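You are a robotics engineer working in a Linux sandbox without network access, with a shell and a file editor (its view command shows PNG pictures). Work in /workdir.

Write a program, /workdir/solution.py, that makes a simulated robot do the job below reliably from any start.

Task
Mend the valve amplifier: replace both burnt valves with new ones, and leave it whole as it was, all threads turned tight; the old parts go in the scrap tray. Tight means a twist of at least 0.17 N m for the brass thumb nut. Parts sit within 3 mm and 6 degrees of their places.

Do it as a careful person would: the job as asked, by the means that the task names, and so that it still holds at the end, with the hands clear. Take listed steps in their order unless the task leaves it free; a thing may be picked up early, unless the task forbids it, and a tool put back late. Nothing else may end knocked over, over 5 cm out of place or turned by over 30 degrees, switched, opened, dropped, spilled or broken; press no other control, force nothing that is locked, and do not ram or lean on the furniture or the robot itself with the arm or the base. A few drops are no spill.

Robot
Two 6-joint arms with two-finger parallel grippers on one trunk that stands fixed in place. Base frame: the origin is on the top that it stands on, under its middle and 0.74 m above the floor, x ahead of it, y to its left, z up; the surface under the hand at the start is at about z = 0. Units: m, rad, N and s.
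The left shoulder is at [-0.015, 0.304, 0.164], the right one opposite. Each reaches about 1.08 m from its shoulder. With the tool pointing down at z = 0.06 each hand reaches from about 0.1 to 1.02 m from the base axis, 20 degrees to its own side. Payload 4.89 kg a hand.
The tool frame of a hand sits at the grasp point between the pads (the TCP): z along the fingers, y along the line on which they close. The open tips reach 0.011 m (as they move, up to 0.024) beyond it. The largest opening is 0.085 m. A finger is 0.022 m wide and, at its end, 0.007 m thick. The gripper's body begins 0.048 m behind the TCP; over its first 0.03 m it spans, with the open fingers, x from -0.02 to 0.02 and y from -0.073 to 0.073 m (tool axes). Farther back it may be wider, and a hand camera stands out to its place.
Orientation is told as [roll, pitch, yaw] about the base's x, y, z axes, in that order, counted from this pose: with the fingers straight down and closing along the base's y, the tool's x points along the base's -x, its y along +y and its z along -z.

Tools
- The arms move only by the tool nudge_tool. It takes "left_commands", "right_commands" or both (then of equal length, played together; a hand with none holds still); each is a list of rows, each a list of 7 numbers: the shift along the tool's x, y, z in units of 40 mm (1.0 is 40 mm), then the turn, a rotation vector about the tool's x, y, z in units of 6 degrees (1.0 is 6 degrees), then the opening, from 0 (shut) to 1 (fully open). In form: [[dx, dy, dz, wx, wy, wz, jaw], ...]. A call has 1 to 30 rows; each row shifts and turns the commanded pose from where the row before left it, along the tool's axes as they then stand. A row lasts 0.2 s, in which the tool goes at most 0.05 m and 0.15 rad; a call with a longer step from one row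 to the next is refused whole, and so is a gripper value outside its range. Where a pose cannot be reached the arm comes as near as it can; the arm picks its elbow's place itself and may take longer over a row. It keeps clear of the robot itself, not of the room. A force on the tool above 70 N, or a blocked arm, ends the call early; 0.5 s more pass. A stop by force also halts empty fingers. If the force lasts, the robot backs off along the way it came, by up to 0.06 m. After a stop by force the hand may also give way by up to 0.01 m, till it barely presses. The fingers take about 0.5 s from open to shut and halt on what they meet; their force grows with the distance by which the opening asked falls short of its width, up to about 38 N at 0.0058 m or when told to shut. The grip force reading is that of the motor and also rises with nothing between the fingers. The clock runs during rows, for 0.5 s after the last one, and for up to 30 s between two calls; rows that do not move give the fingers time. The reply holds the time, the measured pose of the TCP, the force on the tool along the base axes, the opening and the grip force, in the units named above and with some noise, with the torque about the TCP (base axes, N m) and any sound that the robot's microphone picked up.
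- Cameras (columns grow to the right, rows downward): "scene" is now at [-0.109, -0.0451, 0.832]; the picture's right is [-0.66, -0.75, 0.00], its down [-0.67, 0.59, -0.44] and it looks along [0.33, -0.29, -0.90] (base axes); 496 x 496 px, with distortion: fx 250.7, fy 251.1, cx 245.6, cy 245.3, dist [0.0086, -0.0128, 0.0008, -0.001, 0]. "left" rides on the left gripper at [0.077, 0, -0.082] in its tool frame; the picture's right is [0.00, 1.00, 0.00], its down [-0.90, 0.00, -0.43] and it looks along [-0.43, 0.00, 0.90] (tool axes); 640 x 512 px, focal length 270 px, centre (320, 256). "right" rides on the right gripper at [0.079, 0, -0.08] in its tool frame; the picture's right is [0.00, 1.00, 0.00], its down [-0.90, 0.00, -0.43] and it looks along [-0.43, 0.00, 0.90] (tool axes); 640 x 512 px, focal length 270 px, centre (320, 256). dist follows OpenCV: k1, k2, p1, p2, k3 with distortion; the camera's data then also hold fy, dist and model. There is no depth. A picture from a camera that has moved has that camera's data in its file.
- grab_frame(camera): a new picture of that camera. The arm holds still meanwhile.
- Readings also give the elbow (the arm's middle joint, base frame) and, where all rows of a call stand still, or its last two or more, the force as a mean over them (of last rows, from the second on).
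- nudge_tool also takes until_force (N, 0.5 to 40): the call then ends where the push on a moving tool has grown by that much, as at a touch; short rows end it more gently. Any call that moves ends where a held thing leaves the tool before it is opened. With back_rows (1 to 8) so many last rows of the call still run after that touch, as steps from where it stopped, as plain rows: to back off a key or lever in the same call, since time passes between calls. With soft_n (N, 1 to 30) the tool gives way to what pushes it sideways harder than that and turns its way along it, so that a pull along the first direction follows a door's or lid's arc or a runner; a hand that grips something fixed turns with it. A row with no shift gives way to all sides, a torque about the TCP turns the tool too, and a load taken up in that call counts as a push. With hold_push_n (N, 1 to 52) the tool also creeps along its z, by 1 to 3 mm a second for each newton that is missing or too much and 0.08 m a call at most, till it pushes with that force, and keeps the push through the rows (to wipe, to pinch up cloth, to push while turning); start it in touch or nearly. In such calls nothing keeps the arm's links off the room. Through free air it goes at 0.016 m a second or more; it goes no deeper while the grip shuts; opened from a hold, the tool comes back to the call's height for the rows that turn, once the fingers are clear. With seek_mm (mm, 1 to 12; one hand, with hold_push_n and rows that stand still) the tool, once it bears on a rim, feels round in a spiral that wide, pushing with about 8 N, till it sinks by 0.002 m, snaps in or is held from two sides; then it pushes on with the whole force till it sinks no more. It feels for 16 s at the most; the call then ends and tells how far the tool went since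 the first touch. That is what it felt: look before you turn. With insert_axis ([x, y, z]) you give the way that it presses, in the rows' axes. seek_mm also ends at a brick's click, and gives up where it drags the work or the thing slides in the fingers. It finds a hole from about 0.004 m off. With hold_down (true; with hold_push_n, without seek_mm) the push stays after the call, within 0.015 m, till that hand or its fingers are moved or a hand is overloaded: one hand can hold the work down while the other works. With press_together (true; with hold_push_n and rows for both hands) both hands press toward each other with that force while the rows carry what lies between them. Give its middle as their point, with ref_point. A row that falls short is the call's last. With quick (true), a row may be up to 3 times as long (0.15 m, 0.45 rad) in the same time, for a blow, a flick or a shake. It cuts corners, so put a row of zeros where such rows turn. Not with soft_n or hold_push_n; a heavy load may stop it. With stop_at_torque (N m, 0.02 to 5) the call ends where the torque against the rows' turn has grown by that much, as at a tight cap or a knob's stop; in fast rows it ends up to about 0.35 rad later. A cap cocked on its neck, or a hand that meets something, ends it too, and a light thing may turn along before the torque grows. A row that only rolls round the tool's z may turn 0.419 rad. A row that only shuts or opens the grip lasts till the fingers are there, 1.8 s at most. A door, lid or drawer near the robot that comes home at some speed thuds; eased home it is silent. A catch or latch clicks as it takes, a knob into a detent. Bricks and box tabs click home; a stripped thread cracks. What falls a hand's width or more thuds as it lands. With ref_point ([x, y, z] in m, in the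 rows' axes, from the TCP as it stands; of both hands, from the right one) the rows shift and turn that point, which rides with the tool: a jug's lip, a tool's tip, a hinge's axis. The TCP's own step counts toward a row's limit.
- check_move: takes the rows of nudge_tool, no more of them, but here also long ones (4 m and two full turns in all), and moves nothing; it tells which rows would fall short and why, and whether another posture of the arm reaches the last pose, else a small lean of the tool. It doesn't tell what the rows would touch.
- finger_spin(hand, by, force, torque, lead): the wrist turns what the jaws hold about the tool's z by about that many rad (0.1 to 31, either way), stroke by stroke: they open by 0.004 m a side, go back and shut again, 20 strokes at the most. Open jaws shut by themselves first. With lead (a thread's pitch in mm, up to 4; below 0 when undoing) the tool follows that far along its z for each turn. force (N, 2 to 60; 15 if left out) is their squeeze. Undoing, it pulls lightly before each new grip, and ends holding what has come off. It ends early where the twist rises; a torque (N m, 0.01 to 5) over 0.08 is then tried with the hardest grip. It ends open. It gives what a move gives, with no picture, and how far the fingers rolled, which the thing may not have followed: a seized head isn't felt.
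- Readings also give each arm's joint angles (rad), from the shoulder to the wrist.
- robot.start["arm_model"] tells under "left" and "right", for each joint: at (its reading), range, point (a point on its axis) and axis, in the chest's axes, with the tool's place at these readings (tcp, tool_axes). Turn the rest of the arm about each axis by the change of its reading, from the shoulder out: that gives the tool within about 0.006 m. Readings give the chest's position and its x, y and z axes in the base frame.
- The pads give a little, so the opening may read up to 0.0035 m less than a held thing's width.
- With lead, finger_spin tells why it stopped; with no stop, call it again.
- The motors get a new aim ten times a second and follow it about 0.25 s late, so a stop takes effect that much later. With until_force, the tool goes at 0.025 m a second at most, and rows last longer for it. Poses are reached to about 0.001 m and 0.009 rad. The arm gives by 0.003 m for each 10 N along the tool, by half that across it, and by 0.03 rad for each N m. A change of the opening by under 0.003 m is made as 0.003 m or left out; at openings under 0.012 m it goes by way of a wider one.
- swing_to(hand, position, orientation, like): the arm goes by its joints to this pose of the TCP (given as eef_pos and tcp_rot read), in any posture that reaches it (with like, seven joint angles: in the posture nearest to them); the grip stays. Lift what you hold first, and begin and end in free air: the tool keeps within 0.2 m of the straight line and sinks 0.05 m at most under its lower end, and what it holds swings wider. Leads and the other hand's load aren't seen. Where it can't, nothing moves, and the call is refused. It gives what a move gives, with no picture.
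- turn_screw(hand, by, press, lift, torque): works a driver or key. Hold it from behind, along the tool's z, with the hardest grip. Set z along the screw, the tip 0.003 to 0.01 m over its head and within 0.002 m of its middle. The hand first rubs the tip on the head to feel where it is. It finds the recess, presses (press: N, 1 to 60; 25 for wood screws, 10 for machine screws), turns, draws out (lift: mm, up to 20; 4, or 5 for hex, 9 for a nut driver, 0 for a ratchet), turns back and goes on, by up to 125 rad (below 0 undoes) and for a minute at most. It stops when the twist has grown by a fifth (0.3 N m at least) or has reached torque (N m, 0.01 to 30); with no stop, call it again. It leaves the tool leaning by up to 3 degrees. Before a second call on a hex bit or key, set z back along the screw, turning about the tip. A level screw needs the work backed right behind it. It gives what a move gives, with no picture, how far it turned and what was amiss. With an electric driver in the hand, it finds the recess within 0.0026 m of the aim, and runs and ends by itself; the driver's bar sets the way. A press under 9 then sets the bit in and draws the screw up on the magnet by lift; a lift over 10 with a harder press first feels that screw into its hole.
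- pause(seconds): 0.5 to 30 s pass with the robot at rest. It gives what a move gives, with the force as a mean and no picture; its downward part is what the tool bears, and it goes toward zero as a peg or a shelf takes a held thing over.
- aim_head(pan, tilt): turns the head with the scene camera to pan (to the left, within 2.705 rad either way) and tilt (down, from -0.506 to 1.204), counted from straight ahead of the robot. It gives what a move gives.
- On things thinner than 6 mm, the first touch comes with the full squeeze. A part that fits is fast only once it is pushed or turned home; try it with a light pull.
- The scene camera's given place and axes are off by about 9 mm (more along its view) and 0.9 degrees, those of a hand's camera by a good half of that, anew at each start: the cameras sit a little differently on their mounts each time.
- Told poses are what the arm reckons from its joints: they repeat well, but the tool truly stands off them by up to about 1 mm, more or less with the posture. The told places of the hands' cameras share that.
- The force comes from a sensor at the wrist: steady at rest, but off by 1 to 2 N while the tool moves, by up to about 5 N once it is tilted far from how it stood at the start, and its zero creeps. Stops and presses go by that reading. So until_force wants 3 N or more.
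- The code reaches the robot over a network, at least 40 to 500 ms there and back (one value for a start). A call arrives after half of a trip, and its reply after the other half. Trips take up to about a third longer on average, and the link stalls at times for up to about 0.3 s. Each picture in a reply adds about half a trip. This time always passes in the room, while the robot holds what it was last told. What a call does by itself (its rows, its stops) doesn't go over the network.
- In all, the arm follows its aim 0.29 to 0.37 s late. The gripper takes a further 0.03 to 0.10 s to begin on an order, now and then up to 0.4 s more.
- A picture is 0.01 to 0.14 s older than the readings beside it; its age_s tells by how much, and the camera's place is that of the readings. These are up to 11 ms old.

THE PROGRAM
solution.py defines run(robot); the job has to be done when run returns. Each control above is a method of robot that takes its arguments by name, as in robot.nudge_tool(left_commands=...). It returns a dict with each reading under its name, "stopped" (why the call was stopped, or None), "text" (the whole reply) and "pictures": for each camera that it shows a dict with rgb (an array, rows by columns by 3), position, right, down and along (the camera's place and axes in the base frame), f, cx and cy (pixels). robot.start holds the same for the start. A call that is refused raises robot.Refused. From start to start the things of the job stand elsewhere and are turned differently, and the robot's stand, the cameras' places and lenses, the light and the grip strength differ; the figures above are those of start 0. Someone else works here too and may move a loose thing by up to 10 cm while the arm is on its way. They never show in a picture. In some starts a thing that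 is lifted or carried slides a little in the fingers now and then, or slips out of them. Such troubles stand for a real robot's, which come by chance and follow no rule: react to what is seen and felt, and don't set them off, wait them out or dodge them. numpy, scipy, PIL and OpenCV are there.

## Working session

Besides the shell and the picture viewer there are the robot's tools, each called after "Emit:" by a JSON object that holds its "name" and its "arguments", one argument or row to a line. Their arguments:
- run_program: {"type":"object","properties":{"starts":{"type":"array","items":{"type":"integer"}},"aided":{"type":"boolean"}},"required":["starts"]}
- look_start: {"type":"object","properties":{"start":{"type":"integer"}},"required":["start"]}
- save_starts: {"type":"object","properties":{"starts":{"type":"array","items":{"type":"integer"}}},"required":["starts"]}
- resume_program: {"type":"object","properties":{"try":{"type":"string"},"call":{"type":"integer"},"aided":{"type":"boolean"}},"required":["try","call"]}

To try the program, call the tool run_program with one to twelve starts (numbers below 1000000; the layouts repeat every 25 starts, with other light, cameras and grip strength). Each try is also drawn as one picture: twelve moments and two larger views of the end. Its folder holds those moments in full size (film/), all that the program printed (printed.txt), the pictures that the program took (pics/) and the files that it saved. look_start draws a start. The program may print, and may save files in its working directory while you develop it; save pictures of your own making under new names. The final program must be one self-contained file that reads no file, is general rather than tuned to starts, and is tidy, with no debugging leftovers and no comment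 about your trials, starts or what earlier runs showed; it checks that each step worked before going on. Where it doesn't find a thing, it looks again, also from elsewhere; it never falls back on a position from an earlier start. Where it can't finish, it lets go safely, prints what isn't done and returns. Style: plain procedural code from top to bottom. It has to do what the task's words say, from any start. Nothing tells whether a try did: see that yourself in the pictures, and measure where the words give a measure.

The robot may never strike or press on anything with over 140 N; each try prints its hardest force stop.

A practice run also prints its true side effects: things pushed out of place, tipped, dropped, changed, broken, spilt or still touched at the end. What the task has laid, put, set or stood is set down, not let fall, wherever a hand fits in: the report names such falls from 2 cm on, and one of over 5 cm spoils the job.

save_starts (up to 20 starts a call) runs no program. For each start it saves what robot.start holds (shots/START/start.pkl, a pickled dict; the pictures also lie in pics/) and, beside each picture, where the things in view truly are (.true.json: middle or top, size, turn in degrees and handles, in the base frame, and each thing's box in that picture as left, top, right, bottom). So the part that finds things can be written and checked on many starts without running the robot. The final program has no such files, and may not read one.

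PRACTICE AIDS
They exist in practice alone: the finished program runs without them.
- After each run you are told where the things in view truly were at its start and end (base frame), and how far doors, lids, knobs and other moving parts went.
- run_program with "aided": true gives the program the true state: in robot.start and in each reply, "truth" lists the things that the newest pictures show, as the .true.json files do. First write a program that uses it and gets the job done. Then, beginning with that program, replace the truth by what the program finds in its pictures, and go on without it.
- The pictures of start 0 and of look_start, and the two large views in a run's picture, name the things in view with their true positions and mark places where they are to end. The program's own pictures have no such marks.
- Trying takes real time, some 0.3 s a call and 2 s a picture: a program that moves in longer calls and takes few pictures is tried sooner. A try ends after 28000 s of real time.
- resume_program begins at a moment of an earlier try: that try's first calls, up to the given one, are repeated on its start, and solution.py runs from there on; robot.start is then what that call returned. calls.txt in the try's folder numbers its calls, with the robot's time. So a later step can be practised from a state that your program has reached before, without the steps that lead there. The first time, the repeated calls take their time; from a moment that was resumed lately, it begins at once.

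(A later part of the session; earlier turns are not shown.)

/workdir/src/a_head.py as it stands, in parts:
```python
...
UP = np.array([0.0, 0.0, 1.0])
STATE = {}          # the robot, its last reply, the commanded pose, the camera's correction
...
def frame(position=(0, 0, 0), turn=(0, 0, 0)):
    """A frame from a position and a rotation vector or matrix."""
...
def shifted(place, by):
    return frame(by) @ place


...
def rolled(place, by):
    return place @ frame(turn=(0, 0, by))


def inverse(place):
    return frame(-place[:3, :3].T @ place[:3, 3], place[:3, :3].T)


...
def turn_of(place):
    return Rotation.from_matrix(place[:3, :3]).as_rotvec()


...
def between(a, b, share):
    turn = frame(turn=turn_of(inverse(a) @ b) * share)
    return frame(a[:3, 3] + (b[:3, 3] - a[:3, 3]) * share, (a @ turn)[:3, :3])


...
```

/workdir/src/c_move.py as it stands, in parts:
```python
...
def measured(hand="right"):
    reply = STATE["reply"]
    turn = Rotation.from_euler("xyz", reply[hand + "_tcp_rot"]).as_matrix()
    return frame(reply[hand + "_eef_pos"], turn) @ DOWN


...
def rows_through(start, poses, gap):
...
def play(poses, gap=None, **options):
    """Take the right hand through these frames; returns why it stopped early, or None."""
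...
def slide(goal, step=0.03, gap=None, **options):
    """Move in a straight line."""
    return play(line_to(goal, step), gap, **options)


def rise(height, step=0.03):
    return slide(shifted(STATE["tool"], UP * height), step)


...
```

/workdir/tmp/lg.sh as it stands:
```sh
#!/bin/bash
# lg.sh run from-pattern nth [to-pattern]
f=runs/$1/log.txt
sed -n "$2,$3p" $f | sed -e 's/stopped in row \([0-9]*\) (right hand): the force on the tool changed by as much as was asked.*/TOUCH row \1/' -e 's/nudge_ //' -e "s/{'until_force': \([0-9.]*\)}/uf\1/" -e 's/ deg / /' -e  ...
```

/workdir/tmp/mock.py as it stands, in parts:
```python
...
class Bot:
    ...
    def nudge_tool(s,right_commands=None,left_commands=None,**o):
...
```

```bash
cd /workdir && tmp/lg.sh 018_start0 68 135 200; echo; tmp/lg.sh 018_start0 390 402 200
```

```text
38 get_ready/find_spares/views_of/look PICTURE v012
 matches spare 0 []
39 get_ready/make_room/drag_amplifier/travel 19 t=124.1 r p=[0.3148, -0.2264, 0.1609] rpy=[-0.003, 0.204, 0.3] F=[-0.8, 0.7, 0.1] gap=0.08 
41 get_ready/make_room/drag_amplifier/look PICTURE v013
 fit get_ready/make_room/drag_amplifier/locate/measure share 0.96 n 89 [-0.2 0.1 0. ] [0. 0. 0.1] at [ 0.2369 -0.3184 0. ] -72.5
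42 get_ready/make_room/drag_amplifier/slide 1 t=126.6 r p=[0.313, -0.2265, 0.157] rpy=[0.0, 0.197, 0.302] F=[-0.5, 1.0, 0.0] gap=0.08 
43 get_ready/make_room/drag_amplifier/slide 13 uf6 t=130.0 r p=[0.3024, -0.2296, 0.0991] rpy=[-0.001, 0.199, 0.312] F=[0.3, 2.1, 2.5] gap=0.08 
44 get_ready/make_room/drag_amplifier/set_jaws 1 t=131.8 r p=[0.3022, -0.2295, 0.0983] rpy=[0.0, 0.201, 0.304] F=[-0.7, -0.6, 3.9] gap=0.074 
45 get_ready/make_room/drag_amplifier/slide 19 t=136.4 r p=[0.3385, -0.1717, 0.0939] rpy=[-0.005, 0.218, 0.307] F=[-11.9, -21.5, -2.4] gap=0.074 
46 get_ready/make_room/drag_amplifier/set_jaws 1 t=138.0 r p=[0.3383, -0.1712, 0.0933] rpy=[-0.002, 0.216, 0.307] F=[-1.3, 2.4, -1.4] gap=0.0852 
47 get_ready/make_room/drag_amplifier/slide 6 t=140.0 r p=[0.3554, -0.1614, 0.1615] rpy=[0.006, 0.201, 0.302] F=[0.0, 0.5, -0.9] gap=0.0852 
49 get_ready/make_room/drag_amplifier/look PICTURE v014
 fit get_ready/make_room/drag_amplifier/locate/measure share 0.75 n 67 [ 0.2 -8.6 0. ] [ 0. 0. -0.1] at [ 0.2637 -0.2645 -0.002 ] -72.4
50 get_ready/make_room/drag_amplifier/travel 1 t=142.5 r p=[0.3441, -0.1695, 0.1581] rpy=[-0.004, 0.216, 0.3] F=[-0.2, 0.3, -0.1] gap=0.0804 
52 get_ready/make_room/drag_amplifier/look PICTURE v015
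 fit get_ready/make_room/drag_amplifier/locate/measure share 0.51 n 78 [ 1.5 -0.2 -0. ] [-0. -0. 0.9] at [ 0.264 -0.266 -0.002] -71.5
53 get_ready/make_room/drag_amplifier/slide 1 t=144.9 r p=[0.3416, -0.1706, 0.1531] rpy=[-0.005, 0.216, 0.326] F=[-0.1, 0.2, 0.0] gap=0.0804 
54 get_ready/make_room/drag_amplifier/slide 13 uf6 t=148.4 r p=[0.3299, -0.1746, 0.0988] rpy=[-0.005, 0.216, 0.326] F=[-0.8, 1.5, -0.3] gap=0.08 TOUCH row 13
55 get_ready/make_room/drag_amplifier/set_jaws 1 t=149.6 r p=[0.3306, -0.1748, 0.0989] rpy=[-0.003, 0.216, 0.325] F=[-1.9, 2.0, 0.0] gap=0.0852 
56 get_ready/make_room/drag_amplifier/slide 6 t=151.5 r p=[0.3434, -0.1705, 0.1625] rpy=[-0.003, 0.216, 0.326] F=[-0.7, 0.1, -0.7] gap=0.0852 
58 get_ready/make_room/drag_amplifier/look PICTURE v016
 fit get_ready/make_room/drag_amplifier/locate/measure share 0.60 n 81 [-0.2 0.2 0. ] [-0. -0. -0.] at [ 0.2641 -0.2657 -0.002 ] -71.6
59 get_ready/make_room/drag_amplifier/travel 1 t=154.7 r p=[0.3428, -0.1702, 0.1579] rpy=[-0.004, 0.216, 0.317] F=[-0.4, 0.3, 0.0] gap=0.08 
61 get_ready/make_room/drag_amplifier/look PICTURE v017
 fit get_ready/make_room/drag_amplifier/locate/measure share 0.46 n 81 [-0.6 0.2 0. ] [ 0. 0. -0.2] at [ 0.2641 -0.2651 -0.002 ] -71.8
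 matches amplifier [(0.49, [0.266, -0.263])]
 fit get_ready/make_room/drag_amplifier/locate/measure share 0.94 n 78 [ 1.1 -1.6 0. ] [0. 0. 0.4] at [ 0.2645 -0.2645 0. ] -72.0
62 get_ready/make_room/drag_amplifier/slide 1 t=157.3 r p=[0.3408, -0.1711, 0.1569] rpy=[-0.007, 0.204, 0.316] F=[0.1, 0.4, 0.2] gap=0.08 
63 get_ready/make_room/drag_amplifier/slide 13 uf6 t=160.7 r p=[0.3301, -0.1748, 0.099] rpy=[-0.005, 0.199, 0.317] F=[0.0, 2.3, 2.5] gap=0.08 
64 get_ready/make_room/drag_amplifier/set_jaws 1 t=162.5 r p=[0.3294, -0.1749, 0.0983] rpy=[-0.004, 0.201, 0.311] F=[0.7, -2.1, 2.7] gap=0.074 
65 get_ready/make_room/drag_amplifier/slide 4 t=164.1 r p=[0.3354, -0.1721, 0.0961] rpy=[-0.011, 0.222, 0.293] F=[-21.6, -20.5, 5.6] gap=0.074 
66 get_ready/make_room/drag_amplifier/set_jaws 1 t=166.8 r p=[0.3354, -0.1718, 0.0957] rpy=[-0.007, 0.22, 0.293] F=[-1.3, 2.2, 0.1] gap=0.0852 
67 get_ready/make_room/drag_amplifier/slide 6 t=168.7 r p=[0.3543, -0.1628, 0.1612] rpy=[0.004, 0.199, 0.304] F=[-0.5, 0.3, -0.5] gap=0.0852 
69 get_ready/make_room/drag_amplifier/look PICTURE v018
 fit get_ready/make_room/drag_amplifier/locate/measure share 0.76 n 70 [ 0.2 -2.8 0. ] [ 0. 0. -0.3] at [ 0.2648 -0.2628 0.0008] -73.3
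70 get_ready/make_room/drag_amplifier/travel 1 t=171.9 r p=[0.3478, -0.1685, 0.1597] rpy=[-0.009, 0.222, 0.289] F=[-0.3, 0.5, 0.0] gap=0.0804 
72 get_ready/make_room/drag_amplifier/look PICTURE v019
 fit get_ready/make_room/drag_amplifier/locate/measure share 0.72 n 75 [ 0.7 -0.5 0. ] [-0. 0. 0.4] at [ 0.2646 -0.2636 0.0009] -73.0
73 get_ready/make_room/drag_amplifier/slide 1 t=174.3 r p=[0.345, -0.1686, 0.1545] rpy=[-0.009, 0.222, 0.289] F=[-0.2, 0.6, 0.2] gap=0.0804 
74 get_ready/make_room/drag_amplifier/slide 12 uf6 t=177.7 r p=[0.3326, -0.1728, 0.0978] rpy=[-0.009, 0.222, 0.3] F=[-0.8, 1.7, 0.1] gap=0.08 TOUCH row 12
75 get_ready/make_room/drag_amplifier/set_jaws 1 t=178.9 r p=[0.3331, -0.1728, 0.0978] rpy=[-0.014, 0.218, 0.297] F=[-1.7, 2.3, -0.3] gap=0.0852 
76 get_ready/make_room/drag_amplifier/slide 6 t=180.8 r p=[0.3458, -0.1686, 0.1617] rpy=[-0.014, 0.216, 0.297] F=[-0.5, 0.5, -0.1] gap=0.0852 
78 get_ready/make_room/drag_amplifier/look PICTURE v020
 fit get_ready/make_room/drag_amplifier/locate/measure share 0.69 n 77 [ 0.1 -0.1 0. ] [0. 0. 0.1] at [ 0.2645 -0.2637 0.0009] -72.9
== RECOVER <run_path>.Trouble: the amplifier did not slide to where it should
79 recover/recover/rise/slide 5 t=184.1 r p=[0.3461, -0.1683, 0.2119] rpy=[-0.014, 0.216, 0.297] F=[-0.5, 0.2, -0.4] gap=0.0852 
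80 get_ready/find_amplifier/calibrate/travel 9 t=187.4 r p=[0.2872, -0.3049, 0.4402] rpy=[0.002, 0.004, -0.001] F=[0.1, -0.3, -0.2] gap=0.0852 
82 get_ready/find_amplifier/calibrate/look PICTURE v021
83 get_ready/find_amplifier/calibrate/travel 13 t=192.1 r p=[0.2862, -0.3046, 0.4398] rpy=[-0.002, 0.005, 1.404] F=[0.0, -0.3, -0.1] gap=0.0852 
85 get_ready/find_amplifier/calibrate/look PICTURE v022
86 get_ready/find_amplifier/calibrate/travel 24 t=199.1 r p=[0.2862, -0.3045, 0.4399] rpy=[0.0, 0.003, -1.4] F=[0.0, -0.2, -0.2] gap=0.0852 
88 get_ready/find_amplifier/calibrate/look PICTURE v023
 fit get_ready/find_amplifier/calibrate share 0.22 n 734 [-4.8 4.4 0. ] [ 0. 0. -3.8] at [ 0.241 -0.3122 0. ] -78.7
90 get_ready/find_amplifier/look PICTURE v024
91 get_ready/find_amplifier/views_around/travel 12 t=205.7 r p=[0.3701, -0.3132, 0.4604] rpy=[-0.002, 0.003, -0.003] F=[-0.2, -0.2, 0.0] gap=0.0852 

== set_aside ('bar', 0.05) cpu 91
300 set_aside/take/close_in/travel 16 t=1012.8 r p=[0.2747, -0.2518, 0.2335] rpy=[-0.016, 0.005, -1.292] F=[0.2, 0.8, 0.4] gap=0.0364 
302 set_aside/take/close_in/look PICTURE v074
 fit set_aside/take/close_in/locate/measure share 0.85 n 143 [0.3 0.7 0. ] [-0. -0. 0.1] at [ 0.2716 -0.252 0.0011] -73.8
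303 set_aside/take/close_in/slide 1 t=1015.2 r p=[0.2758, -0.2514, 0.2291] rpy=[-0.016, 0.002, -1.292] F=[0.1, 0.8, 0.5] gap=0.0364 
304 set_aside/take/close_in/slide 13 uf6 t=1018.6 r p=[0.2748, -0.2518, 0.1697] rpy=[-0.017, 0.004, -1.283] F=[0.0, 0.8, 0.7] gap=0.0364 
305 set_aside/take/set_jaws 1 t=1020.0 r p=[0.2728, -0.2523, 0.1694] rpy=[-0.024, 0.0, -1.285] F=[-8.0, -2.0, 2.9] gap=0.0204 
306 set_aside/take/rise/slide 7 t=1022.1 r p=[0.2729, -0.2522, 0.1875] rpy=[-0.026, 0.005, -1.29] F=[-6.6, -2.3, -3.5] gap=0.02 
307 set_aside/take/rise/slide 3 t=1023.7 r p=[0.2746, -0.2519, 0.2193] rpy=[-0.017, 0.004, -1.283] F=[-0.3, 0.4, -0.3] gap=0.0 stopped in row 3 (right hand): the held thing left the tool; the commande
== RECOVER <run_path>.Trouble: the bar has slipped out of the fingers
308 recover/recover/set_jaws 1 t=1025.0 r p=[0.2746, -0.252, 0.2192] rpy=[-0.017, 0.004, -1.283] F=[-0.1, 0.6, -0.6] gap=0.04 
309 recover/recover/rise/slide 5 t=1026.8 r p=[0.2742, -0.2519, 0.2689] rpy=[-0.017, 0.004, -1.283] F=[-0.2, 0.2, -0.2] gap=0.04 
```

```bash
cd /workdir && tmp/lg.sh 018_start1 437 566 190 | grep -v "PICTURE" | grep -vE "seat_on/slide|uf6" | head -60; echo;  tmp/lg.sh 018_start9 330 427 190 | grep -v "PICTURE" | grep -vE "seat_on/slide|uf6"
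```

```text
== refit ('bar', 0.06, 0.029) cpu 39
315 refit/take/close_in/travel 16 t=1025.8 r p=[0.3898, -0.5818, 0.0904] rpy=[0.002, -0.007, 1.304] F=[-0.6, 0.2, -0.7] gap=0.0364 
 matches bar [(0.92, [0.389, -0.582])]
 fit refit/take/close_in/locate/measure share 0.98 n 130 [ 0.6 -0.9 0. ] [ 0. 0. -0.2] at [ 0.3896 -0.5819 0. ] 75.2
318 refit/take/close_in/slide 1 t=1029.0 r p=[0.3901, -0.5817, 0.0864] rpy=[-0.005, -0.002, 1.312] F=[-0.6, 0.1, -0.6] gap=0.0364 
320 refit/take/close_in/slide 2 t=1033.8 r p=[0.3883, -0.5816, 0.0905] rpy=[0.002, -0.007, 1.311] F=[-1.2, 0.7, -1.4] gap=0.0364 
321 refit/take/close_in/travel 1 t=1035.0 r p=[0.3896, -0.5819, 0.0914] rpy=[0.0, 0.007, 1.32] F=[-1.3, 0.5, -1.1] gap=0.0364 
 matches bar [(0.57, [0.413, -0.595])]
 fit refit/take/close_in/locate/measure share 0.44 n 114 [4.3 3.3 0. ] [0. 0. 1.7] at [ 0.4109 -0.5896 0. ] 75.5
324 refit/take/close_in/find/views_of/travel 16 t=1041.1 r p=[0.4075, -0.5912, 0.2063] rpy=[-0.001, 0.0, -0.456] F=[-1.0, 0.6, -1.5] gap=0.0364 
 matches bar [(0.97, [0.424, -0.543]), (0.61, [0.431, -0.507]), (0.59, [0.411, -0.59])]
 fit refit/take/close_in/find/locate/measure share 1.00 n 130 [-1. 1.5 0. ] [0. 0. 1.] at [ 0.4223 -0.5439 0. ] 75.7
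 fit refit/take/close_in/find/locate/measure share 0.61 n 130 [-0.3 -0.4 0. ] [ 0. 0. -0.9] at [ 0.4315 -0.5076 0. ] 75.7
 fit refit/take/close_in/find/locate/measure share 0.56 n 130 [-0.4 0.9 0. ] [ 0. 0. -0.8] at [ 0.4105 -0.5902 0. ] 75.7
327 refit/take/close_in/travel 15 t=1047.5 r p=[0.423, -0.5428, 0.0911] rpy=[0.007, -0.004, 1.319] F=[-1.4, 0.4, -0.6] gap=0.0364 
 matches bar [(0.91, [0.421, -0.544])]
 fit refit/take/close_in/locate/measure share 0.99 n 130 [ 0.4 -0.7 0. ] [ 0. 0. -0.4] at [ 0.4222 -0.5438 0. ] 75.7
330 refit/take/close_in/slide 1 t=1050.6 r p=[0.4221, -0.5437, 0.0857] rpy=[-0.001, 0.002, 1.318] F=[-1.5, -0.6, -1.3] gap=0.0364 
332 refit/take/close_in/slide 2 t=1055.1 r p=[0.4222, -0.5437, 0.091] rpy=[-0.001, 0.002, 1.318] F=[-1.2, -0.1, -2.0] gap=0.0364 
333 refit/take/close_in/travel 1 t=1056.3 r p=[0.4222, -0.5438, 0.0908] rpy=[-0.005, -0.007, 1.326] F=[-1.2, 0.1, -1.9] gap=0.0364 
 matches bar [(0.92, [0.424, -0.544])]
 fit refit/take/close_in/locate/measure share 0.98 n 130 [-0.1 1.6 0. ] [ 0. 0. -0.5] at [ 0.4223 -0.5437 0. ] 75.6
336 refit/take/close_in/slide 1 t=1059.5 r p=[0.4221, -0.5438, 0.0864] rpy=[0.0, 0.002, 1.318] F=[-0.7, 0.4, -0.6] gap=0.0364 
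338 refit/take/set_jaws 1 t=1064.3 r p=[0.4223, -0.5436, 0.0268] rpy=[-0.002, 0.002, 1.318] F=[-1.5, 0.2, -0.8] gap=0.02 
339 refit/take/rise/slide 7 t=1066.6 r p=[0.4222, -0.5436, 0.0467] rpy=[-0.002, 0.002, 1.318] F=[-1.7, 0.5, -1.6] gap=0.02 
340 refit/take/rise/slide 3 t=1068.2 r p=[0.422, -0.5432, 0.0768] rpy=[-0.002, 0.002, 1.318] F=[-1.0, 0.7, -2.3] gap=0.02 
341 refit/line_up/carry/travel 28 t=1074.7 r p=[0.1959, -0.6525, 0.2284] rpy=[-0.005, 0.007, -1.491] F=[-1.7, 0.7, -1.8] gap=0.02 
 fit refit/line_up/locate/measure share 0.96 n 170 [-0.1 -0.1 0. ] [0. 0. 0.] at [ 0.195 -0.6515 0. ] -85.2
 fit refit/line_up/measure_held share 0.98 n 59 [-0.1 0.5 -1.2] [ 0.3 0.2 -0.2] at [ 0.1963 -0.6522 0.2009] -85.5
 fit refit/line_up/measure_held share 0.69 n 55 [-3.7 0.1 7.4] [ 0. 2.3 -0.5] at [ 0.1949 -0.6486 0.211 ] -85.4
 fit refit/line_up/measure share 0.97 n 150 [ 0. -0.1 0. ] [ 0. 0. -0.] at [ 0.1949 -0.6515 0. ] -85.3
 fit refit/line_up/measure_held share 0.98 n 57 [ 3.9 -0.2 -8.7] [ 0.1 -1.9 0.6] at [ 0.1955 -0.6554 0.1721] -85.0
350 refit/seat_on/lower/slide 30 uf4 t=1091.4 r p=[0.1945, -0.6522, 0.1772] rpy=[-0.007, -0.015, -1.491] F=[-1.6, -0.3, -0.7] gap=0.02 TOUCH row 29
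 fit refit/seat_on/measure share 0.99 n 155 [0.2 0.3 0. ] [ 0. 0. -0.] at [ 0.1952 -0.6517 0. ] -85.3
 fit refit/seat_on/measure_held share 1.00 n 58 [ 0.1 0.2 -1. ] [0.1 0.4 0. ] at [ 0.1952 -0.6516 0.1758] -85.4
356 refit/seat_on/lower/slide 30 uf4 t=1105.4 r p=[0.1945, -0.6519, 0.1771] rpy=[-0.014, -0.023, -1.491] F=[-0.4, 0.3, -0.9] gap=0.02 TOUCH row 30
 fit refit/seat_on/measure share 0.98 n 155 [ 0. -0.3 0. ] [ 0. 0. -0.] at [ 0.1949 -0.6518 0. ] -85.3
 fit refit/seat_on/measure_held share 0.97 n 59 [ 0. -0.2 0.2] [-0.1 0.3 0.1] at [ 0.1949 -0.6519 0.1773] -85.3
362 refit/seat_on/lower/slide 30 uf4 t=1115.0 r p=[0.1963, -0.651, 0.1978] rpy=[-0.005, -0.033, -1.481] F=[-1.5, 0.2, -0.4] gap=0.02 TOUCH row 10
 fit refit/seat_on/measure share 0.95 n 156 [-0.2 0.2 0. ] [0. 0. 0.1] at [ 0.1951 -0.6515 0. ] -85.2
 fit refit/seat_on/measure_held share 1.00 n 59 [-0.4 0.2 -0.5] [ 0.1 -0.1 -0.1] at [ 0.1964 -0.6513 0.1767] -85.7
368 refit/seat_on/lower/slide 30 uf4 t=1123.1 r p=[0.1934, -0.6515, 0.1995] rpy=[-0.011, -0.014, -1.487] F=[-1.2, 0.6, -0.2] gap=0.02 TOUCH row 8
 fit refit/seat_on/measure share 0.96 n 154 [-0. -0.1 0. ] [0. 0. 0.] at [ 0.195 -0.6515 0. ] -85.2
 fit refit/seat_on/measure_held share 0.95 n 58 [ 0.1 0.1 -0.1] [0.2 0. 0.1] at [ 0.1942 -0.6522 0.1765] -85.1
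374 refit/seat_on/lower/slide 30 uf4 t=1134.5 r p=[0.1949, -0.6522, 0.1837] rpy=[-0.017, -0.019, -1.487] F=[-1.4, 1.3, -1.5] gap=0.02 TOUCH row 24
 fit refit/seat_on/measure share 0.97 n 154 [-0.2 0.2 0. ] [0. 0. 0.] at [ 0.1951 -0.6513 0. ] -85.2
 fit refit/seat_on/measure_held share 0.98 n 58 [-0.4 0.1 -0.2] [0.1 0.9 0. ] at [ 0.1948 -0.6528 0.1766] -85.1
380 refit/seat_on/lower/slide 30 uf4 t=1148.1 r p=[0.1945, -0.6515, 0.1767] rpy=[-0.012, -0.042, -1.496] F=[-1.2, 0.5, 1.6] gap=0.02 
381 refit/seat_on/lower/slide 7 uf4 t=1149.8 r p=[0.1941, -0.6509, 0.1747] rpy=[-0.017, -0.037, -1.487] F=[-2.0, 0.0, -1.7] gap=0.02 TOUCH row 4
 fit refit/seat_on/measure share 0.96 n 153 [ 0.1 -0.1 0. ] [ 0. 0. -0.] at [ 0.195 -0.6514 0. ] -85.3
 fit refit/seat_on/measure_held share 0.98 n 58 [ 0.3 -0.2 -0.4] [-0.2 0.3 -0. ] at [ 0.1948 -0.6492 0.1769] -85.1
387 refit/seat_on/lower/slide 30 uf4 t=1159.3 r p=[0.1961, -0.6519, 0.2004] rpy=[-0.012, -0.035, -1.494] F=[-2.5, 0.6, 0.3] gap=0.02 TOUCH row 9
 fit refit/seat_on/measure share 0.98 n 155 [-0.1 -0.1 0. ] [0. 0. 0.] at [ 0.1949 -0.6513 0. ] -85.2
 fit refit/seat_on/measure_held share 1.00 n 58 [-0. -0.2 -0.3] [-0.1 0. -0. ] at [ 0.1964 -0.6525 0.1761] -85.0
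393 refit/seat_on/lower/slide 30 uf4 t=1169.5 r p=[0.1935, -0.6499, 0.1904] rpy=[-0.004, -0.044, -1.491] F=[-1.3, 0.1, -2.2] gap=0.02 TOUCH row 18
 fit refit/seat_on/measure share 0.98 n 152 [0.3 0.2 0. ] [ 0. 0. -0.] at [ 0.1951 -0.6516 0. ] -85.3
 fit refit/seat_on/measure_held share 0.96 n 57 [0.2 0.3 0.3] [ 0.2 -0.4 0. ] at [ 0.1935 -0.6502 0.1777] -85.3
399 refit/seat_on/lower/slide 30 uf4 t=1178.6 r p=[0.1934, -0.652, 0.1975] rpy=[-0.005, -0.035, -1.494] F=[-1.1, 0.5, -1.3] gap=0.02 TOUCH row 10
 fit refit/seat_on/measure share 0.97 n 156 [-0. -0.1 0. ] [ 0. 0. -0.] at [ 0.195 -0.6516 0. ] -85.3
 fit refit/seat_on/measure_held share 0.95 n 58 [-0.1 0.1 0.2] [0.1 0.2 0. ] at [ 0.1942 -0.6534 0.1777] -84.9

== refit ('bar', 0.06, 0.029) cpu 28
241 refit/take/close_in/travel 15 t=922.8 r p=[0.3295, -0.0524, 0.0919] rpy=[0.005, -0.002, -0.26] F=[0.6, -1.4, 0.0] gap=0.0357 
 matches bar [(0.65, [0.329, -0.056])]
 fit refit/take/close_in/locate/measure share 1.00 n 83 [0.2 3.5 0. ] [0. 0. 0.8] at [ 0.3303 -0.0526 0. ] -14.7
244 refit/take/close_in/slide 1 t=925.1 r p=[0.3305, -0.0527, 0.0865] rpy=[-0.003, 0.0, -0.26] F=[-0.1, -1.6, 0.0] gap=0.0357 
246 refit/take/set_jaws 1 t=929.5 r p=[0.3305, -0.052, 0.0264] rpy=[-0.001, 0.0, -0.257] F=[-0.3, -1.3, 1.0] gap=0.0201 
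247 refit/take/rise/slide 7 t=931.5 r p=[0.3305, -0.0522, 0.0468] rpy=[0.0, 0.0, -0.257] F=[-0.1, -1.1, -0.8] gap=0.0201 
248 refit/take/rise/slide 3 t=932.8 r p=[0.3304, -0.0523, 0.0773] rpy=[0.0, 0.0, -0.257] F=[0.3, -1.5, -1.4] gap=0.0201 
249 refit/line_up/carry/travel 17 t=937.0 r p=[0.1952, -0.2038, 0.2272] rpy=[-0.002, -0.003, -1.832] F=[0.0, -1.8, -1.5] gap=0.0201 
 fit refit/line_up/locate/measure share 0.99 n 123 [-0.1 0.2 0. ] [ 0. 0. -0.2] at [ 0.1949 -0.203 0. ] -105.3
 fit refit/line_up/measure_held share 0.96 n 89 [ 0.4 0.2 -1.8] [ 0.1 -0.9 -0.1] at [ 0.1955 -0.2041 0.1996] -105.0
 fit refit/line_up/measure_held share 0.96 n 89 [ 0.4 1.3 -3.8] [ 0.5 -1. 0.5] at [ 0.1956 -0.2042 0.1997] -105.0
 fit refit/line_up/measure share 0.96 n 114 [-0.1 0. 0. ] [0. 0. 0.] at [ 0.1949 -0.2029 0. ] -105.3
 fit refit/line_up/measure_held share 0.98 n 87 [-0.6 -1. 4.1] [-0.6 0.8 -0.5] at [ 0.1942 -0.2022 0.1832] -105.9
258 refit/seat_on/lower/slide 30 uf4 t=951.3 r p=[0.1949, -0.2032, 0.1719] rpy=[-0.002, 0.017, -1.838] F=[0.2, -1.4, -0.1] gap=0.0201 
259 refit/seat_on/lower/slide 7 uf4 t=953.0 r p=[0.1949, -0.2031, 0.17] rpy=[0.009, 0.021, -1.839] F=[0.3, -2.0, -0.1] gap=0.0201 TOUCH row 6
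260 refit/mount/release/set_jaws 1 t=954.1 r p=[0.1949, -0.2031, 0.17] rpy=[0.009, 0.021, -1.839] F=[-0.1, -1.8, 0.4] gap=0.0361 
261 refit/mount/release/slide 6 t=956.0 r p=[0.1938, -0.204, 0.2348] rpy=[0.009, 0.021, -1.838] F=[0.6, -1.7, -0.6] gap=0.0361 
== refit ('cage', 0.13, 0.012) cpu 29
262 refit/take/close_in/travel 26 t=961.9 r p=[0.1097, -0.0829, 0.1964] rpy=[0.0, 0.003, 1.316] F=[0.5, -1.7, -0.4] gap=0.0281 
 matches cage [(0.93, [0.107, -0.082])]
 fit refit/take/close_in/locate/measure share 1.00 n 86 [ 0.5 -2.4 0. ] [0. 0. 0.6] at [ 0.1092 -0.0824 0. ] 75.1
265 refit/take/close_in/slide 1 t=964.2 r p=[0.1086, -0.083, 0.191] rpy=[0.002, -0.005, 1.314] F=[0.5, -1.1, -0.3] gap=0.0281 
267 refit/take/set_jaws 1 t=968.5 r p=[0.1085, -0.0825, 0.1319] rpy=[0.002, -0.005, 1.306] F=[0.3, -1.5, 0.6] gap=0.0122 
268 refit/take/rise/slide 7 t=970.6 r p=[0.1087, -0.0827, 0.1518] rpy=[0.002, -0.005, 1.306] F=[-0.3, -0.7, -2.3] gap=0.0122 
269 refit/take/rise/slide 3 t=971.9 r p=[0.1082, -0.0831, 0.1818] rpy=[0.002, -0.004, 1.306] F=[0.4, -1.3, -3.0] gap=0.0122 
270 refit/line_up/carry/travel 30 t=978.8 r p=[0.1952, -0.2019, 0.3209] rpy=[-0.002, 0.0, -1.84] F=[0.5, -0.9, -2.5] gap=0.0122 
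271 refit/line_up/carry/travel 1 t=979.6 r p=[0.1953, -0.2018, 0.3164] rpy=[-0.002, 0.0, -1.836] F=[0.8, -1.6, -2.4] gap=0.0122 
 fit refit/line_up/locate/measure share 1.00 n 45 [0.5 0. 0. ] [0. 0. 0.3] at [ 0.1948 -0.2035 0. ] -105.0
 fit refit/line_up/measure_held share 0.89 n 57 [ 0.1 1.3 -0.7] [0.5 0.2 0.1] at [ 0.1963 -0.2021 0.1849] -105.1
 fit refit/line_up/measure_held share 0.89 n 57 [-2.3 -0.4 -1.6] [-0.2 0.5 0. ] at [ 0.1961 -0.202 0.1849] -105.0
 fit refit/line_up/measure share 1.00 n 49 [-0.6 -0. 0. ] [ 0. 0. -0.3] at [ 0.1949 -0.2029 0. ] -105.3
 fit refit/line_up/measure_held share 0.98 n 58 [ 0.4 -0.3 2.3] [-0.2 -1.2 0. ] at [ 0.1937 -0.204 0.077 ] -105.0
280 refit/seat_on/lower/slide 21 uf4 t=992.1 r p=[0.1941, -0.206, 0.2024] rpy=[-0.003, 0.006, -1.838] F=[0.8, -0.8, -0.5] gap=0.0122 TOUCH row 4
 fit refit/seat_on/measure share 0.98 n 41 [-0.1 -0.1 0. ] [ 0. 0. -0.1] at [ 0.1949 -0.2028 0. ] -105.4
 fit refit/seat_on/measure_held share 1.00 n 58 [1.2 0.1 0.2] [ 0.1 -0.2 0.1] at [ 0.1941 -0.2037 0.0726] -105.5
286 refit/seat_on/lower/slide 21 uf4 t=997.5 r p=[0.1938, -0.2035, 0.2017] rpy=[-0.002, 0.005, -1.847] F=[-0.2, -1.6, -2.3] gap=0.0122 TOUCH row 3
 fit refit/seat_on/measure share 0.96 n 52 [ 0.1 -0. 0. ] [0. 0. 0.1] at [ 0.1948 -0.2029 0. ] -105.3
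 fit refit/seat_on/measure_held share 1.00 n 58 [-0. -0. -0.5] [-0.1 0.2 -0.2] at [ 0.1956 -0.2031 0.072 ] -105.2
292 refit/seat_on/lower/slide 21 uf4 t=1002.9 r p=[0.1949, -0.2049, 0.2021] rpy=[-0.004, 0.005, -1.838] F=[0.4, -2.1, -1.8] gap=0.0122 TOUCH row 4
 fit refit/seat_on/measure share 0.97 n 67 [ 0.1 -0. 0. ] [ 0. 0. -0.] at [ 0.1948 -0.2029 0. ] -105.3
 fit refit/seat_on/measure_held share 0.98 n 58 [ 0.1 -0.1 0.2] [-0.1 -0.1 -0. ] at [ 0.1964 -0.2034 0.0735] -105.2
298 refit/seat_on/lower/slide 21 uf4 t=1008.1 r p=[0.1931, -0.2038, 0.2022] rpy=[-0.002, 0.012, -1.838] F=[0.7, -1.4, -1.9] gap=0.0122 TOUCH row 3
 fit refit/seat_on/measure share 0.98 n 50 [0. 0.3 0. ] [0. 0. 0.] at [ 0.1951 -0.203 0. ] -105.3
 fit refit/seat_on/measure_held share 1.00 n 58 [-0.2 0.8 0.6] [ 0.4 -0.2 0.2] at [ 0.1939 -0.2038 0.073 ] -105.5
304 refit/seat_on/lower/slide 21 uf4 t=1013.6 r p=[0.1939, -0.2066, 0.202] rpy=[-0.009, 0.004, -1.843] F=[0.0, -1.6, -2.5] gap=0.0122 TOUCH row 4
 fit refit/seat_on/measure share 0.97 n 40 [-0.1 -0.3 0. ] [ 0. 0. -0.1] at [ 0.1948 -0.2028 0. ] -105.4
 fit refit/seat_on/measure_held share 1.00 n 58 [ 1. -0.3 -0.7] [-0.1 0.1 -0.1] at [ 0.1951 -0.2034 0.0724] -105.4
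310 refit/seat_on/lower/slide 20 uf4 t=1021.7 r p=[0.1951, -0.2028, 0.1873] rpy=[-0.007, 0.01, -1.843] F=[0.1, -1.5, -1.8] gap=0.0122 TOUCH row 17
311 refit/mount/release/set_jaws 1 t=1022.8 r p=[0.1951, -0.2028, 0.1873] rpy=[-0.007, 0.01, -1.843] F=[0.4, -1.5, 0.3] gap=0.0285 
312 refit/mount/release/slide 6 t=1024.7 r p=[0.1948, -0.2032, 0.2523] rpy=[-0.007, 0.01, -1.843] F=[0.8, -1.5, 0.0] gap=0.0285 
```

```bash
cd /workdir && grep -E "^(319|331|337) " runs/018_start1/log.txt | cut -c1-260; grep -E "^(27[5-9]) " runs/018_start9/log.txt | cut -c1-200; sed -n '276,282p' runs/018_start9/calls.txt | cut -c1-150
cat > tmp/exp.sh <<'EOF'
#!/bin/bash
# exp.sh file: the program's parts with a throw-away run()
cd /workdir; cat src/a_head.py src/b_arm.py src/c_move.py src/d_see.py src/e_things.py src/f_find.py src/g_hand.py src/h_job.py tmp/exp_base.py $1 > solution.py
EOF
chmod +x tmp/exp.sh
cat > tmp/exp_base.py <<'EOF'

np.set_printoptions(precision=4, suppress=True, linewidth=250)
def B(tag=''):
    r=STATE['reply']; ex = {k: v for k, v in r.items() if not k.startswith(('left', 'right', 'chest', 'head', 'stop')) and k not in ('text', 'pictures', 'truth', 'clock', 'arm_model') and v}
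    print(tag, f"t={r['clock']:.1f} p={r['right_eef_pos']} rpy={r['right_tcp_rot']} F={r['right_contact_force']} T={r['right_ft_torque']} gap={r['right_finger_gap']} {(r['stopped'] or '')[:230]} {ex or ''}")
def TT(word):
    r=STATE['robot'].grab_frame(camera='right'); p=measured()[:3,3]
    for t in r['truth']:
        if word in t['name'] and 'centre' in t and np.linalg.norm(t['centre']-p)<0.1: print('   true',t['name'],t['centre'],t['yaw'],t['tilt'])
def go(robot,gap=0):
    STATE.update({"robot": robot, "reply": robot.start, "gap": gap, "held": None, "left holds": None, "fix": np.eye(4)}); STATE['tool']=measured(); B('start')
EOF
cat > tmp/e1.py <<'EOF'
def run(robot):
    go(robot); TT('cage'); top=STATE['tool']
    for dx,dy,dyaw in ((0,0,0),(0.003,0.003,0),(-0.002,0.004,0.012),(0.002,0.001,-0.02)):
        slide(shifted(rolled(top,dyaw),(dx,dy,0)),0.004); B('hover')
        slide(shifted(STATE['tool'],-0.008*UP),0.001,until_force=3); B('touch')
        play([STATE['tool']]*2,hold_push_n=8,seek_mm=5); B('seek'); TT('cage')
        slide(shifted(measured(),UP*(top[2,3]-measured()[2,3])),0.003); B('up')
EOF
tmp/exp.sh tmp/e1.py
```

```text
319 refit/take/close_in/slide nudge_ 13 {'until_force': 6} t=1032.5 r p=[0.3904, -0.5827, 0.0347] rpy=[-0.002, 0.005, 1.311] F=[-0.7, 0.2, -0.8] gap=0.0369 stopped in row 13 (right hand): the force on the tool changed by as much as was asked; the commanded pos
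331 refit/take/close_in/slide nudge_ 12 {'until_force': 6} t=1053.8 r p=[0.4224, -0.5438, 0.0364] rpy=[-0.001, 0.002, 1.318] F=[-1.4, 0.4, -1.7] gap=0.0364 stopped in row 12 (right hand): the force on the tool changed by as much as was asked; the commanded pos
337 refit/take/close_in/slide nudge_ 13 {'until_force': 6} t=1063.0 r p=[0.4224, -0.5437, 0.0267] rpy=[-0.002, 0.002, 1.318] F=[-0.8, 0.5, -0.8] gap=0.0364  
275 refit/line_up/slide nudge_ 23 {'until_force': 6} t=987.3 r p=[0.1937, -0.2035, 0.2081] rpy=[-0.002, -0.017, -1.836] F=[0.4, -1.8, -1.7] gap=0.0122  
276 refit/line_up/look nudge_ 2  t=988.4 r p=[0.1937, -0.2035, 0.2081] rpy=[-0.004, -0.017, -1.836] F=[0.3, -1.7, -1.6] gap=0.0122  
277 refit/line_up/look PICTURE v045
278 refit/seat_on/slide nudge_ 2  t=989.8 r p=[0.1942, -0.2059, 0.2033] rpy=[-0.002, 0.011, -1.838] F=[0.0, -1.2, -2.0] gap=0.0122  
279 refit/seat_on/lower/slide nudge_ 1 {'until_force': 6} t=990.7 r p=[0.194, -0.2059, 0.2026] rpy=[-0.003, 0.004, -1.838] F=[0.3, -1.0, 1.1] gap=0.0122  
276 988.4 s nudge_tool
277 988.5 s grab_frame
278 989.8 s nudge_tool
279 990.7 s nudge_tool
280 992.1 s nudge_tool
281 993.0 s nudge_tool
282 994.1 s nudge_tool
```

Emit:
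{"name": "resume_program", "arguments": {
  "try": "018_start9",
  "call": 279,
  "aided": true
}}

```text
start 9: the program ran to its end; ended at 1026 s after 21 calls; force stops 0; side effects: amp cage is still touched; picture: runs/019_start9/film.png
truly, at the start (base frame, m): valve amplifier middle [0.222, -0.21, 0.086], turned -105.0 degrees; valve cage middle [0.195, -0.203, 0.117], turned -105.0 degrees; valve middle [0.42, -0.343, 0.015], turned 77.0 degrees; valve middle [0.423, -0.285, 0.015], turned 58.0 degrees; brass thumb nut middle [0.216, -0.127, 0.165], turned -105.0 degrees; brass thumb nut middle [0.174, -0.278, 0.165], turned -105.0 degrees; burnt valve middle [0.207, -0.16, 0.099], turned -105.0 degrees; scrap tray top [0.393, 0.058, 0.004], turned -115.0 degrees; amplifier leaflet middle [0.585, -0.175, 0.233], turned -90.0 degrees; valve holder middle [0.296, -0.43, 0.011], turned -90.0 degrees; scrap tray middle [0.393, 0.058, 0.016], turned -115.0 degrees; white mini plug middle [0.321, -0.545, 0.006], turned 90.0 degrees
truly, at the end (base frame, m): valve amplifier middle [0.222, -0.21, 0.086], turned -105.0 degrees; valve retainer bar middle [0.195, -0.203, 0.148], turned -105.0 degrees; valve cage middle [0.196, -0.206, 0.134], turned -105.0 degrees; valve middle [0.183, -0.245, 0.099], turned -105.0 degrees; valve middle [0.195, -0.203, 0.099], turned -105.0 degrees; valve middle [0.206, -0.16, 0.099], turned -105.0 degrees; brass thumb nut middle [0.39, -0.133, 0.007], turned -17.0 degrees; brass thumb nut middle [0.229, 0.028, 0.007], turned 30.0 degrees; burnt valve middle [0.363, 0.068, 0.019], turned -6.0 degrees; burnt valve middle [0.411, 0.036, 0.019], turned -180.0 degrees; scrap tray top [0.393, 0.058, 0.004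], turned -114.0 degrees; valve holder middle [0.296, -0.43, 0.011], turned -90.0 degrees; scrap tray middle [0.393, 0.058, 0.016], turned -114.0 degrees; amplifier leaflet middle [0.585, -0.175, 0.233], turned -90.0 degrees; white mini plug middle [0.321, -0.545, 0.006], turned 90.0 degrees
=[0.17, 0.05, 0.01] gap=0.0122 stopped in row 3 (right hand): the force on the tool changed by as much as was asked; the commanded pose now lies on the row's line, as far along as the tool got 
seek t=1005.5 p=[0.197, -0.2014, 0.1956] rpy=[-0.005, -0.035, -1.819] F=[0.3, -1.6, -2.4] T=[0.31, 0.01, -0.01] gap=0.0122 stopped in row 2 (right hand): it sank and bears again, or is held from two sides; the commanded pose is now the measured one {'the right tool went since the first touch': [0.0002, 0.0019, -0.0058]}
   true valve cage [0.196, -0.206, 0.126] -104.0 4
up t=1006.9 p=[0.1969, -0.2012, 0.2025] rpy=[-0.005, -0.035, -1.819] F=[0.4, -1.4, -2.3] T=[0.2, 0.06, -0.01] gap=0.0122  
hover t=1008.0 p=[0.1928, -0.2016, 0.2017] rpy=[-0.002, 0.0, -1.852] F=[2.3, -2.3, -2.6] T=[0.22, -0.04, -0.18] gap=0.0122  
touch t=1009.6 p=[0.1928, -0.2017, 0.1998] rpy=[-0.002, 0.0, -1.853] F=[2.1, -2.4, -3.0] T=[0.22, 0.07, -0.11] gap=0.0122 stopped in row 5 (right hand): the force on the tool changed by as much as was asked; the commanded pose now lies on the row's line, as far along as the tool got 
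seek t=1016.3 p=[0.1947, -0.203, 0.1866] rpy=[-0.005, 0.044, -1.827] F=[0.6, -1.8, -1.9] T=[0.23, 0.05, -0.02] gap=0.0122 stopped in row 2 (right hand): it sank and bears again, or is held from two sides; the commanded pose is now the measured one {'the right tool went since the first touch': [0.0016, -0.0014, -0.0112]}
   true valve cage [0.195, -0.202, 0.117] -105.0 0
up t=1018.3 p=[0.1947, -0.203, 0.2022] rpy=[-0.003, 0.044, -1.827] F=[-0.4, -1.1, -2.6] T=[0.16, -0.05, 0.0] gap=0.0122  
hover t=1019.2 p=[0.1966, -0.2047, 0.2032] rpy=[-0.005, 0.016, -1.817] F=[0.5, 1.0, 0.6] T=[0.45, -0.05, -0.02] gap=0.0122  
touch t=1020.9 p=[0.1966, -0.2042, 0.2013] rpy=[-0.005, 0.011, -1.819] F=[0.8, -0.6, -1.1] T=[0.29, 0.06, 0.0] gap=0.0122 stopped in row 5 (right hand): the force on the tool changed by as much as was asked; the commanded pose now lies on the row's line, as far along as the tool got 
seek t=1024.2 p=[0.1973, -0.2015, 0.1949] rpy=[-0.009, -0.042, -1.827] F=[-0.2, -0.8, -1.7] T=[0.21, -0.06, 0.01] gap=0.0122 stopped in row 2 (right hand): it sank and bears again, or is held from two sides; the commanded pose is now the measured one {'the right tool went since the first touch': [0.0005, 0.003, -0.0055]}
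   true valve cage [0.195, -0.206, 0.126] -105.0 4
up t=1025.6 p=[0.1975, -0.2012, 0.2026] rpy=[-0.009, -0.042, -1.827] F=[0.0, -0.9, -2.8] T=[0.1, 0.01, 0.0] gap=0.0122
```

```bash
cd /workdir && sed -e 's/stopped in row \([0-9]*\) (right hand): the force on the tool changed by as much as was asked.*/TOUCH row \1/' runs/019_start9/printed.txt | head -12 | cut -c1-330
```

```text
start t=990.7 p=[0.1942, -0.206, 0.2024] rpy=[-0.003, 0.003, -1.838] F=[0.3, -1.0, 1.1] T=[0.07, 0.12, -0.02] gap=0.0122  
   true valve cage [0.194, -0.206, 0.133] -105.0 0
hover t=991.7 p=[0.1942, -0.206, 0.2024] rpy=[-0.003, 0.003, -1.838] F=[0.6, -0.7, 1.4] T=[0.03, 0.12, 0.0] gap=0.0122  
touch t=993.2 p=[0.1939, -0.206, 0.2018] rpy=[-0.003, -0.002, -1.839] F=[0.8, -1.5, -2.3] T=[0.22, 0.12, 0.0] gap=0.0122 TOUCH row 4
seek t=997.7 p=[0.1949, -0.202, 0.1869] rpy=[0.0, 0.005, -1.845] F=[0.5, -1.7, -1.8] T=[0.22, 0.08, 0.01] gap=0.0122 stopped in row 2 (right hand): it sank and bears again, or is held from two sides; the commanded pose is now the measured one {'the right tool went since the first touch': [0.0004, 0.0038, -0.015]}
   true valve cage [0.195, -0.202, 0.117] -106.0 0
up t=999.7 p=[0.1944, -0.2022, 0.2019] rpy=[0.0, 0.007, -1.843] F=[0.6, -1.5, -2.2] T=[0.19, 0.08, -0.01] gap=0.0122  
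hover t=1000.6 p=[0.1972, -0.2033, 0.2027] rpy=[-0.002, 0.007, -1.836] F=[0.4, -1.5, -2.5] T=[0.18, 0.07, -0.01] gap=0.0122  
touch t=1001.8 p=[0.197, -0.203, 0.2017] rpy=[-0.001, 0.007, -1.834] F=[0.3, -1.3, -2.0] T=[0.17, 0.05, 0.01] gap=0.0122 TOUCH row 3
seek t=1005.5 p=[0.197, -0.2014, 0.1956] rpy=[-0.005, -0.035, -1.819] F=[0.3, -1.6, -2.4] T=[0.31, 0.01, -0.01] gap=0.0122 stopped in row 2 (right hand): it sank and bears again, or is held from two sides; the commanded pose is now the measured one {'the right tool went since the first touch': [0.0002, 0.0019, -0.0058]}
   true valve cage [0.196, -0.206, 0.126] -104.0 4
up t=1006.9 p=[0.1969, -0.2012, 0.2025] rpy=[-0.005, -0.035, -1.819] F=[0.4, -1.4, -2.3] T=[0.2, 0.06, -0.01] gap=0.0122  
```

```bash
cd /workdir && cat > tmp/e2.py <<'EOF'
def E(goal):
    d=measured()@inverse(goal); return f"{((measured()[:3,3]-goal[:3,3])*1e3).round(1)} {(turn_of(d)*1e3).round(0)}"
def raw(a,b,n=1):
    STATE['reply']=STATE['robot'].nudge_tool(right_commands=rows_through(a,[between(a,b,(i+1)/n) for i in range(n)],0))
def run(robot):
    go(robot); rng=np.random.default_rng(0); rise(0.03); top=measured()
    cmd=measured()
    print('chain of commanded')
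    for i in range(8):
        goal=top@frame(rng.normal(size=3)*.002,rng.normal(size=3)*.01); raw(cmd,goal); cmd=goal; print(i,E(goal))
    print('corrections')
    for i in range(6):
        goal=top@frame(rng.normal(size=3)*.004,rng.normal(size=3)*.02); s=''
        for k in range(4):
            raw(measured(),goal); s+=E(goal)+' | '
        print(s)
    print('straight down and up')
    for i in range(6):
        a=measured(); goal=shifted(a,UP*0.008*(-1)**i); raw(a,goal,8); print(E(goal))
EOF
tmp/exp.sh tmp/e2.py
```

```text
(no output)
```

Emit:
{"name": "resume_program", "arguments": {
  "try": "018_start9",
  "call": 279,
  "aided": true
}}

```text
start 9: the program ran to its end; ended at 1034 s after 39 calls; force stops 0; side effects: amp cage is still touched; picture: runs/020_start9/film.png
truly, at the start (base frame, m): valve amplifier middle [0.222, -0.21, 0.086], turned -105.0 degrees; valve cage middle [0.195, -0.203, 0.117], turned -105.0 degrees; valve middle [0.42, -0.343, 0.015], turned 77.0 degrees; valve middle [0.423, -0.285, 0.015], turned 58.0 degrees; brass thumb nut middle [0.216, -0.127, 0.165], turned -105.0 degrees; brass thumb nut middle [0.174, -0.278, 0.165], turned -105.0 degrees; burnt valve middle [0.207, -0.16, 0.099], turned -105.0 degrees; scrap tray top [0.393, 0.058, 0.004], turned -115.0 degrees; amplifier leaflet middle [0.585, -0.175, 0.233], turned -90.0 degrees; valve holder middle [0.296, -0.43, 0.011], turned -90.0 degrees; scrap tray middle [0.393, 0.058, 0.016], turned -115.0 degrees; white mini plug middle [0.321, -0.545, 0.006], turned 90.0 degrees
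truly, at the end (base frame, m): valve amplifier middle [0.222, -0.21, 0.086], turned -105.0 degrees; valve retainer bar middle [0.195, -0.202, 0.148], turned -106.0 degrees; valve cage middle [0.202, -0.208, 0.161], turned -104.0 degrees; valve middle [0.183, -0.245, 0.099], turned -105.0 degrees; valve middle [0.195, -0.203, 0.099], turned -105.0 degrees; valve middle [0.206, -0.16, 0.099], turned -105.0 degrees; brass thumb nut middle [0.39, -0.133, 0.007], turned -17.0 degrees; brass thumb nut middle [0.229, 0.028, 0.007], turned 30.0 degrees; burnt valve middle [0.363, 0.068, 0.019], turned -6.0 degrees; burnt valve middle [0.411, 0.036, 0.019], turned -180.0 degrees; scrap tray top [0.393, 0.058, 0.004], turned -114.0 degrees; valve holder middle [0.296, -0.43, 0.011], turned -90.0 degrees; amplifier leaflet middle [0.585, -0.175, 0.233], turned -90.0 degrees; scrap tray middle [0.393, 0.058, 0.016], turned -114.0 degrees; white mini plug middle [0.321, -0.545, 0.006], turned 90.0 degrees
start t=990.7 p=[0.1942, -0.206, 0.2024] rpy=[-0.003, 0.003, -1.838] F=[0.3, -1.0, 1.1] T=[0.07, 0.12, -0.02] gap=0.0122  
chain of commanded
0 [ 0.1 -0.  -0.3] [-4. -0. -5.]
1 [ 0.5  0.5 -0.1] [-2.  2.  0.]
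2 [ 0.3  2.4 -0.1] [ 9. -6. -3.]
3 [ 0.1  0.1 -0.1] [-3.  2. -4.]
4 [ 0.2 -0.1 -0.7] [-1.  1. -5.]
5 [ 0.   0.3 -0.2] [ 2. -5. -3.]
6 [-0.2  0.4  0.3] [ 3. -4.  1.]
7 [-0.3  0.3 -0.4] [-3. -2. -2.]
corrections
[0.1 0.1 0.1] [ 4.  2. -1.] | [0.2 0.1 0.1] [ 4.  2. -1.] | [-0.1 -0.6 -0.1] [-7. -4. -1.] | [0.1 0.3 0.4] [ 2.  3. -1.] | 
[ 0.7  2.8 -0.2] [ 18. -16.  -4.] | [ 0.  -0.   0.4] [4. 4. 0.] | [-0.1 -0.3  0.1] [2. 5. 2.] | [-0.4 -0.5 -0.3] [-3. -1.  1.] | 
[-0.4 -1.8 -0.5] [-24.   8.   9.] | [-0.2 -0.5  0.1] [ 1.  3. -1.] | [-0.2 -0.2  0.1] [-4. -1. -5.] | [-0.1 -0.   0.2] [-6.  0.  2.] | 
[-0.3 -1.2 -0.6] [-1.  9. -1.] | [-0.4 -0.5 -0.6] [-1. -2.  2.] | [-0.1 -0.2 -0.3] [-1. -2.  3.] | [0.  0.4 0.5] [-2. -2.  3.] | 
[1.2 1.9 1.4] [ 21. -10.  -3.] | [-0.5  0.8 -0.5] [-9. -1. -5.] | [ 0.4 -1.  -0.3] [2. 5. 3.] | [-0.2  0.5  0. ] [ 1. -4.  3.] | 
[ 0.2  0.2 -0.4] [-3.  3. -6.] | [0.  0.  0.5] [6. 0. 3.] | [ 0.2  0.1 -0.2] [-5.  3.  3.] | [ 0.  -0.1  0.4] [ 6.  0. -6.] | 
straight down and up
[-0.3  0.1 -0.2] [0. 0. 0.]
[ 0.3 -0.4  0.2] [0. 0. 0.]
[0.1 0.1 0.1] [0. 0. 0.]
[-0.2  0.   0.4] [0. 0. 0.]
[-0.2 -0.3 -0.4] [0. 0. 0.]
[-0.1  0.3 -0.1] [0. 0. 0.]
```

```bash
cd /workdir && cat runs/020_start9/printed.txt | cut -c1-250
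```

```text
start t=990.7 p=[0.1942, -0.206, 0.2024] rpy=[-0.003, 0.003, -1.838] F=[0.3, -1.0, 1.1] T=[0.07, 0.12, -0.02] gap=0.0122  
chain of commanded
0 [ 0.1 -0.  -0.3] [-4. -0. -5.]
1 [ 0.5  0.5 -0.1] [-2.  2.  0.]
2 [ 0.3  2.4 -0.1] [ 9. -6. -3.]
3 [ 0.1  0.1 -0.1] [-3.  2. -4.]
4 [ 0.2 -0.1 -0.7] [-1.  1. -5.]
5 [ 0.   0.3 -0.2] [ 2. -5. -3.]
6 [-0.2  0.4  0.3] [ 3. -4.  1.]
7 [-0.3  0.3 -0.4] [-3. -2. -2.]
corrections
[0.1 0.1 0.1] [ 4.  2. -1.] | [0.2 0.1 0.1] [ 4.  2. -1.] | [-0.1 -0.6 -0.1] [-7. -4. -1.] | [0.1 0.3 0.4] [ 2.  3. -1.] | 
[ 0.7  2.8 -0.2] [ 18. -16.  -4.] | [ 0.  -0.   0.4] [4. 4. 0.] | [-0.1 -0.3  0.1] [2. 5. 2.] | [-0.4 -0.5 -0.3] [-3. -1.  1.] | 
[-0.4 -1.8 -0.5] [-24.   8.   9.] | [-0.2 -0.5  0.1] [ 1.  3. -1.] | [-0.2 -0.2  0.1] [-4. -1. -5.] | [-0.1 -0.   0.2] [-6.  0.  2.] | 
[-0.3 -1.2 -0.6] [-1.  9. -1.] | [-0.4 -0.5 -0.6] [-1. -2.  2.] | [-0.1 -0.2 -0.3] [-1. -2.  3.] | [0.  0.4 0.5] [-2. -2.  3.] | 
[1.2 1.9 1.4] [ 21. -10.  -3.] | [-0.5  0.8 -0.5] [-9. -1. -5.] | [ 0.4 -1.  -0.3] [2. 5. 3.] | [-0.2  0.5  0. ] [ 1. -4.  3.] | 
[ 0.2  0.2 -0.4] [-3.  3. -6.] | [0.  0.  0.5] [6. 0. 3.] | [ 0.2  0.1 -0.2] [-5.  3.  3.] | [ 0.  -0.1  0.4] [ 6.  0. -6.] | 
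straight down and up
[-0.3  0.1 -0.2] [0. 0. 0.]
[ 0.3 -0.4  0.2] [0. 0. 0.]
[0.1 0.1 0.1] [0. 0. 0.]
[-0.2  0.   0.4] [0. 0. 0.]
[-0.2 -0.3 -0.4] [0. 0. 0.]
[-0.1  0.3 -0.1] [0. 0. 0.]
```

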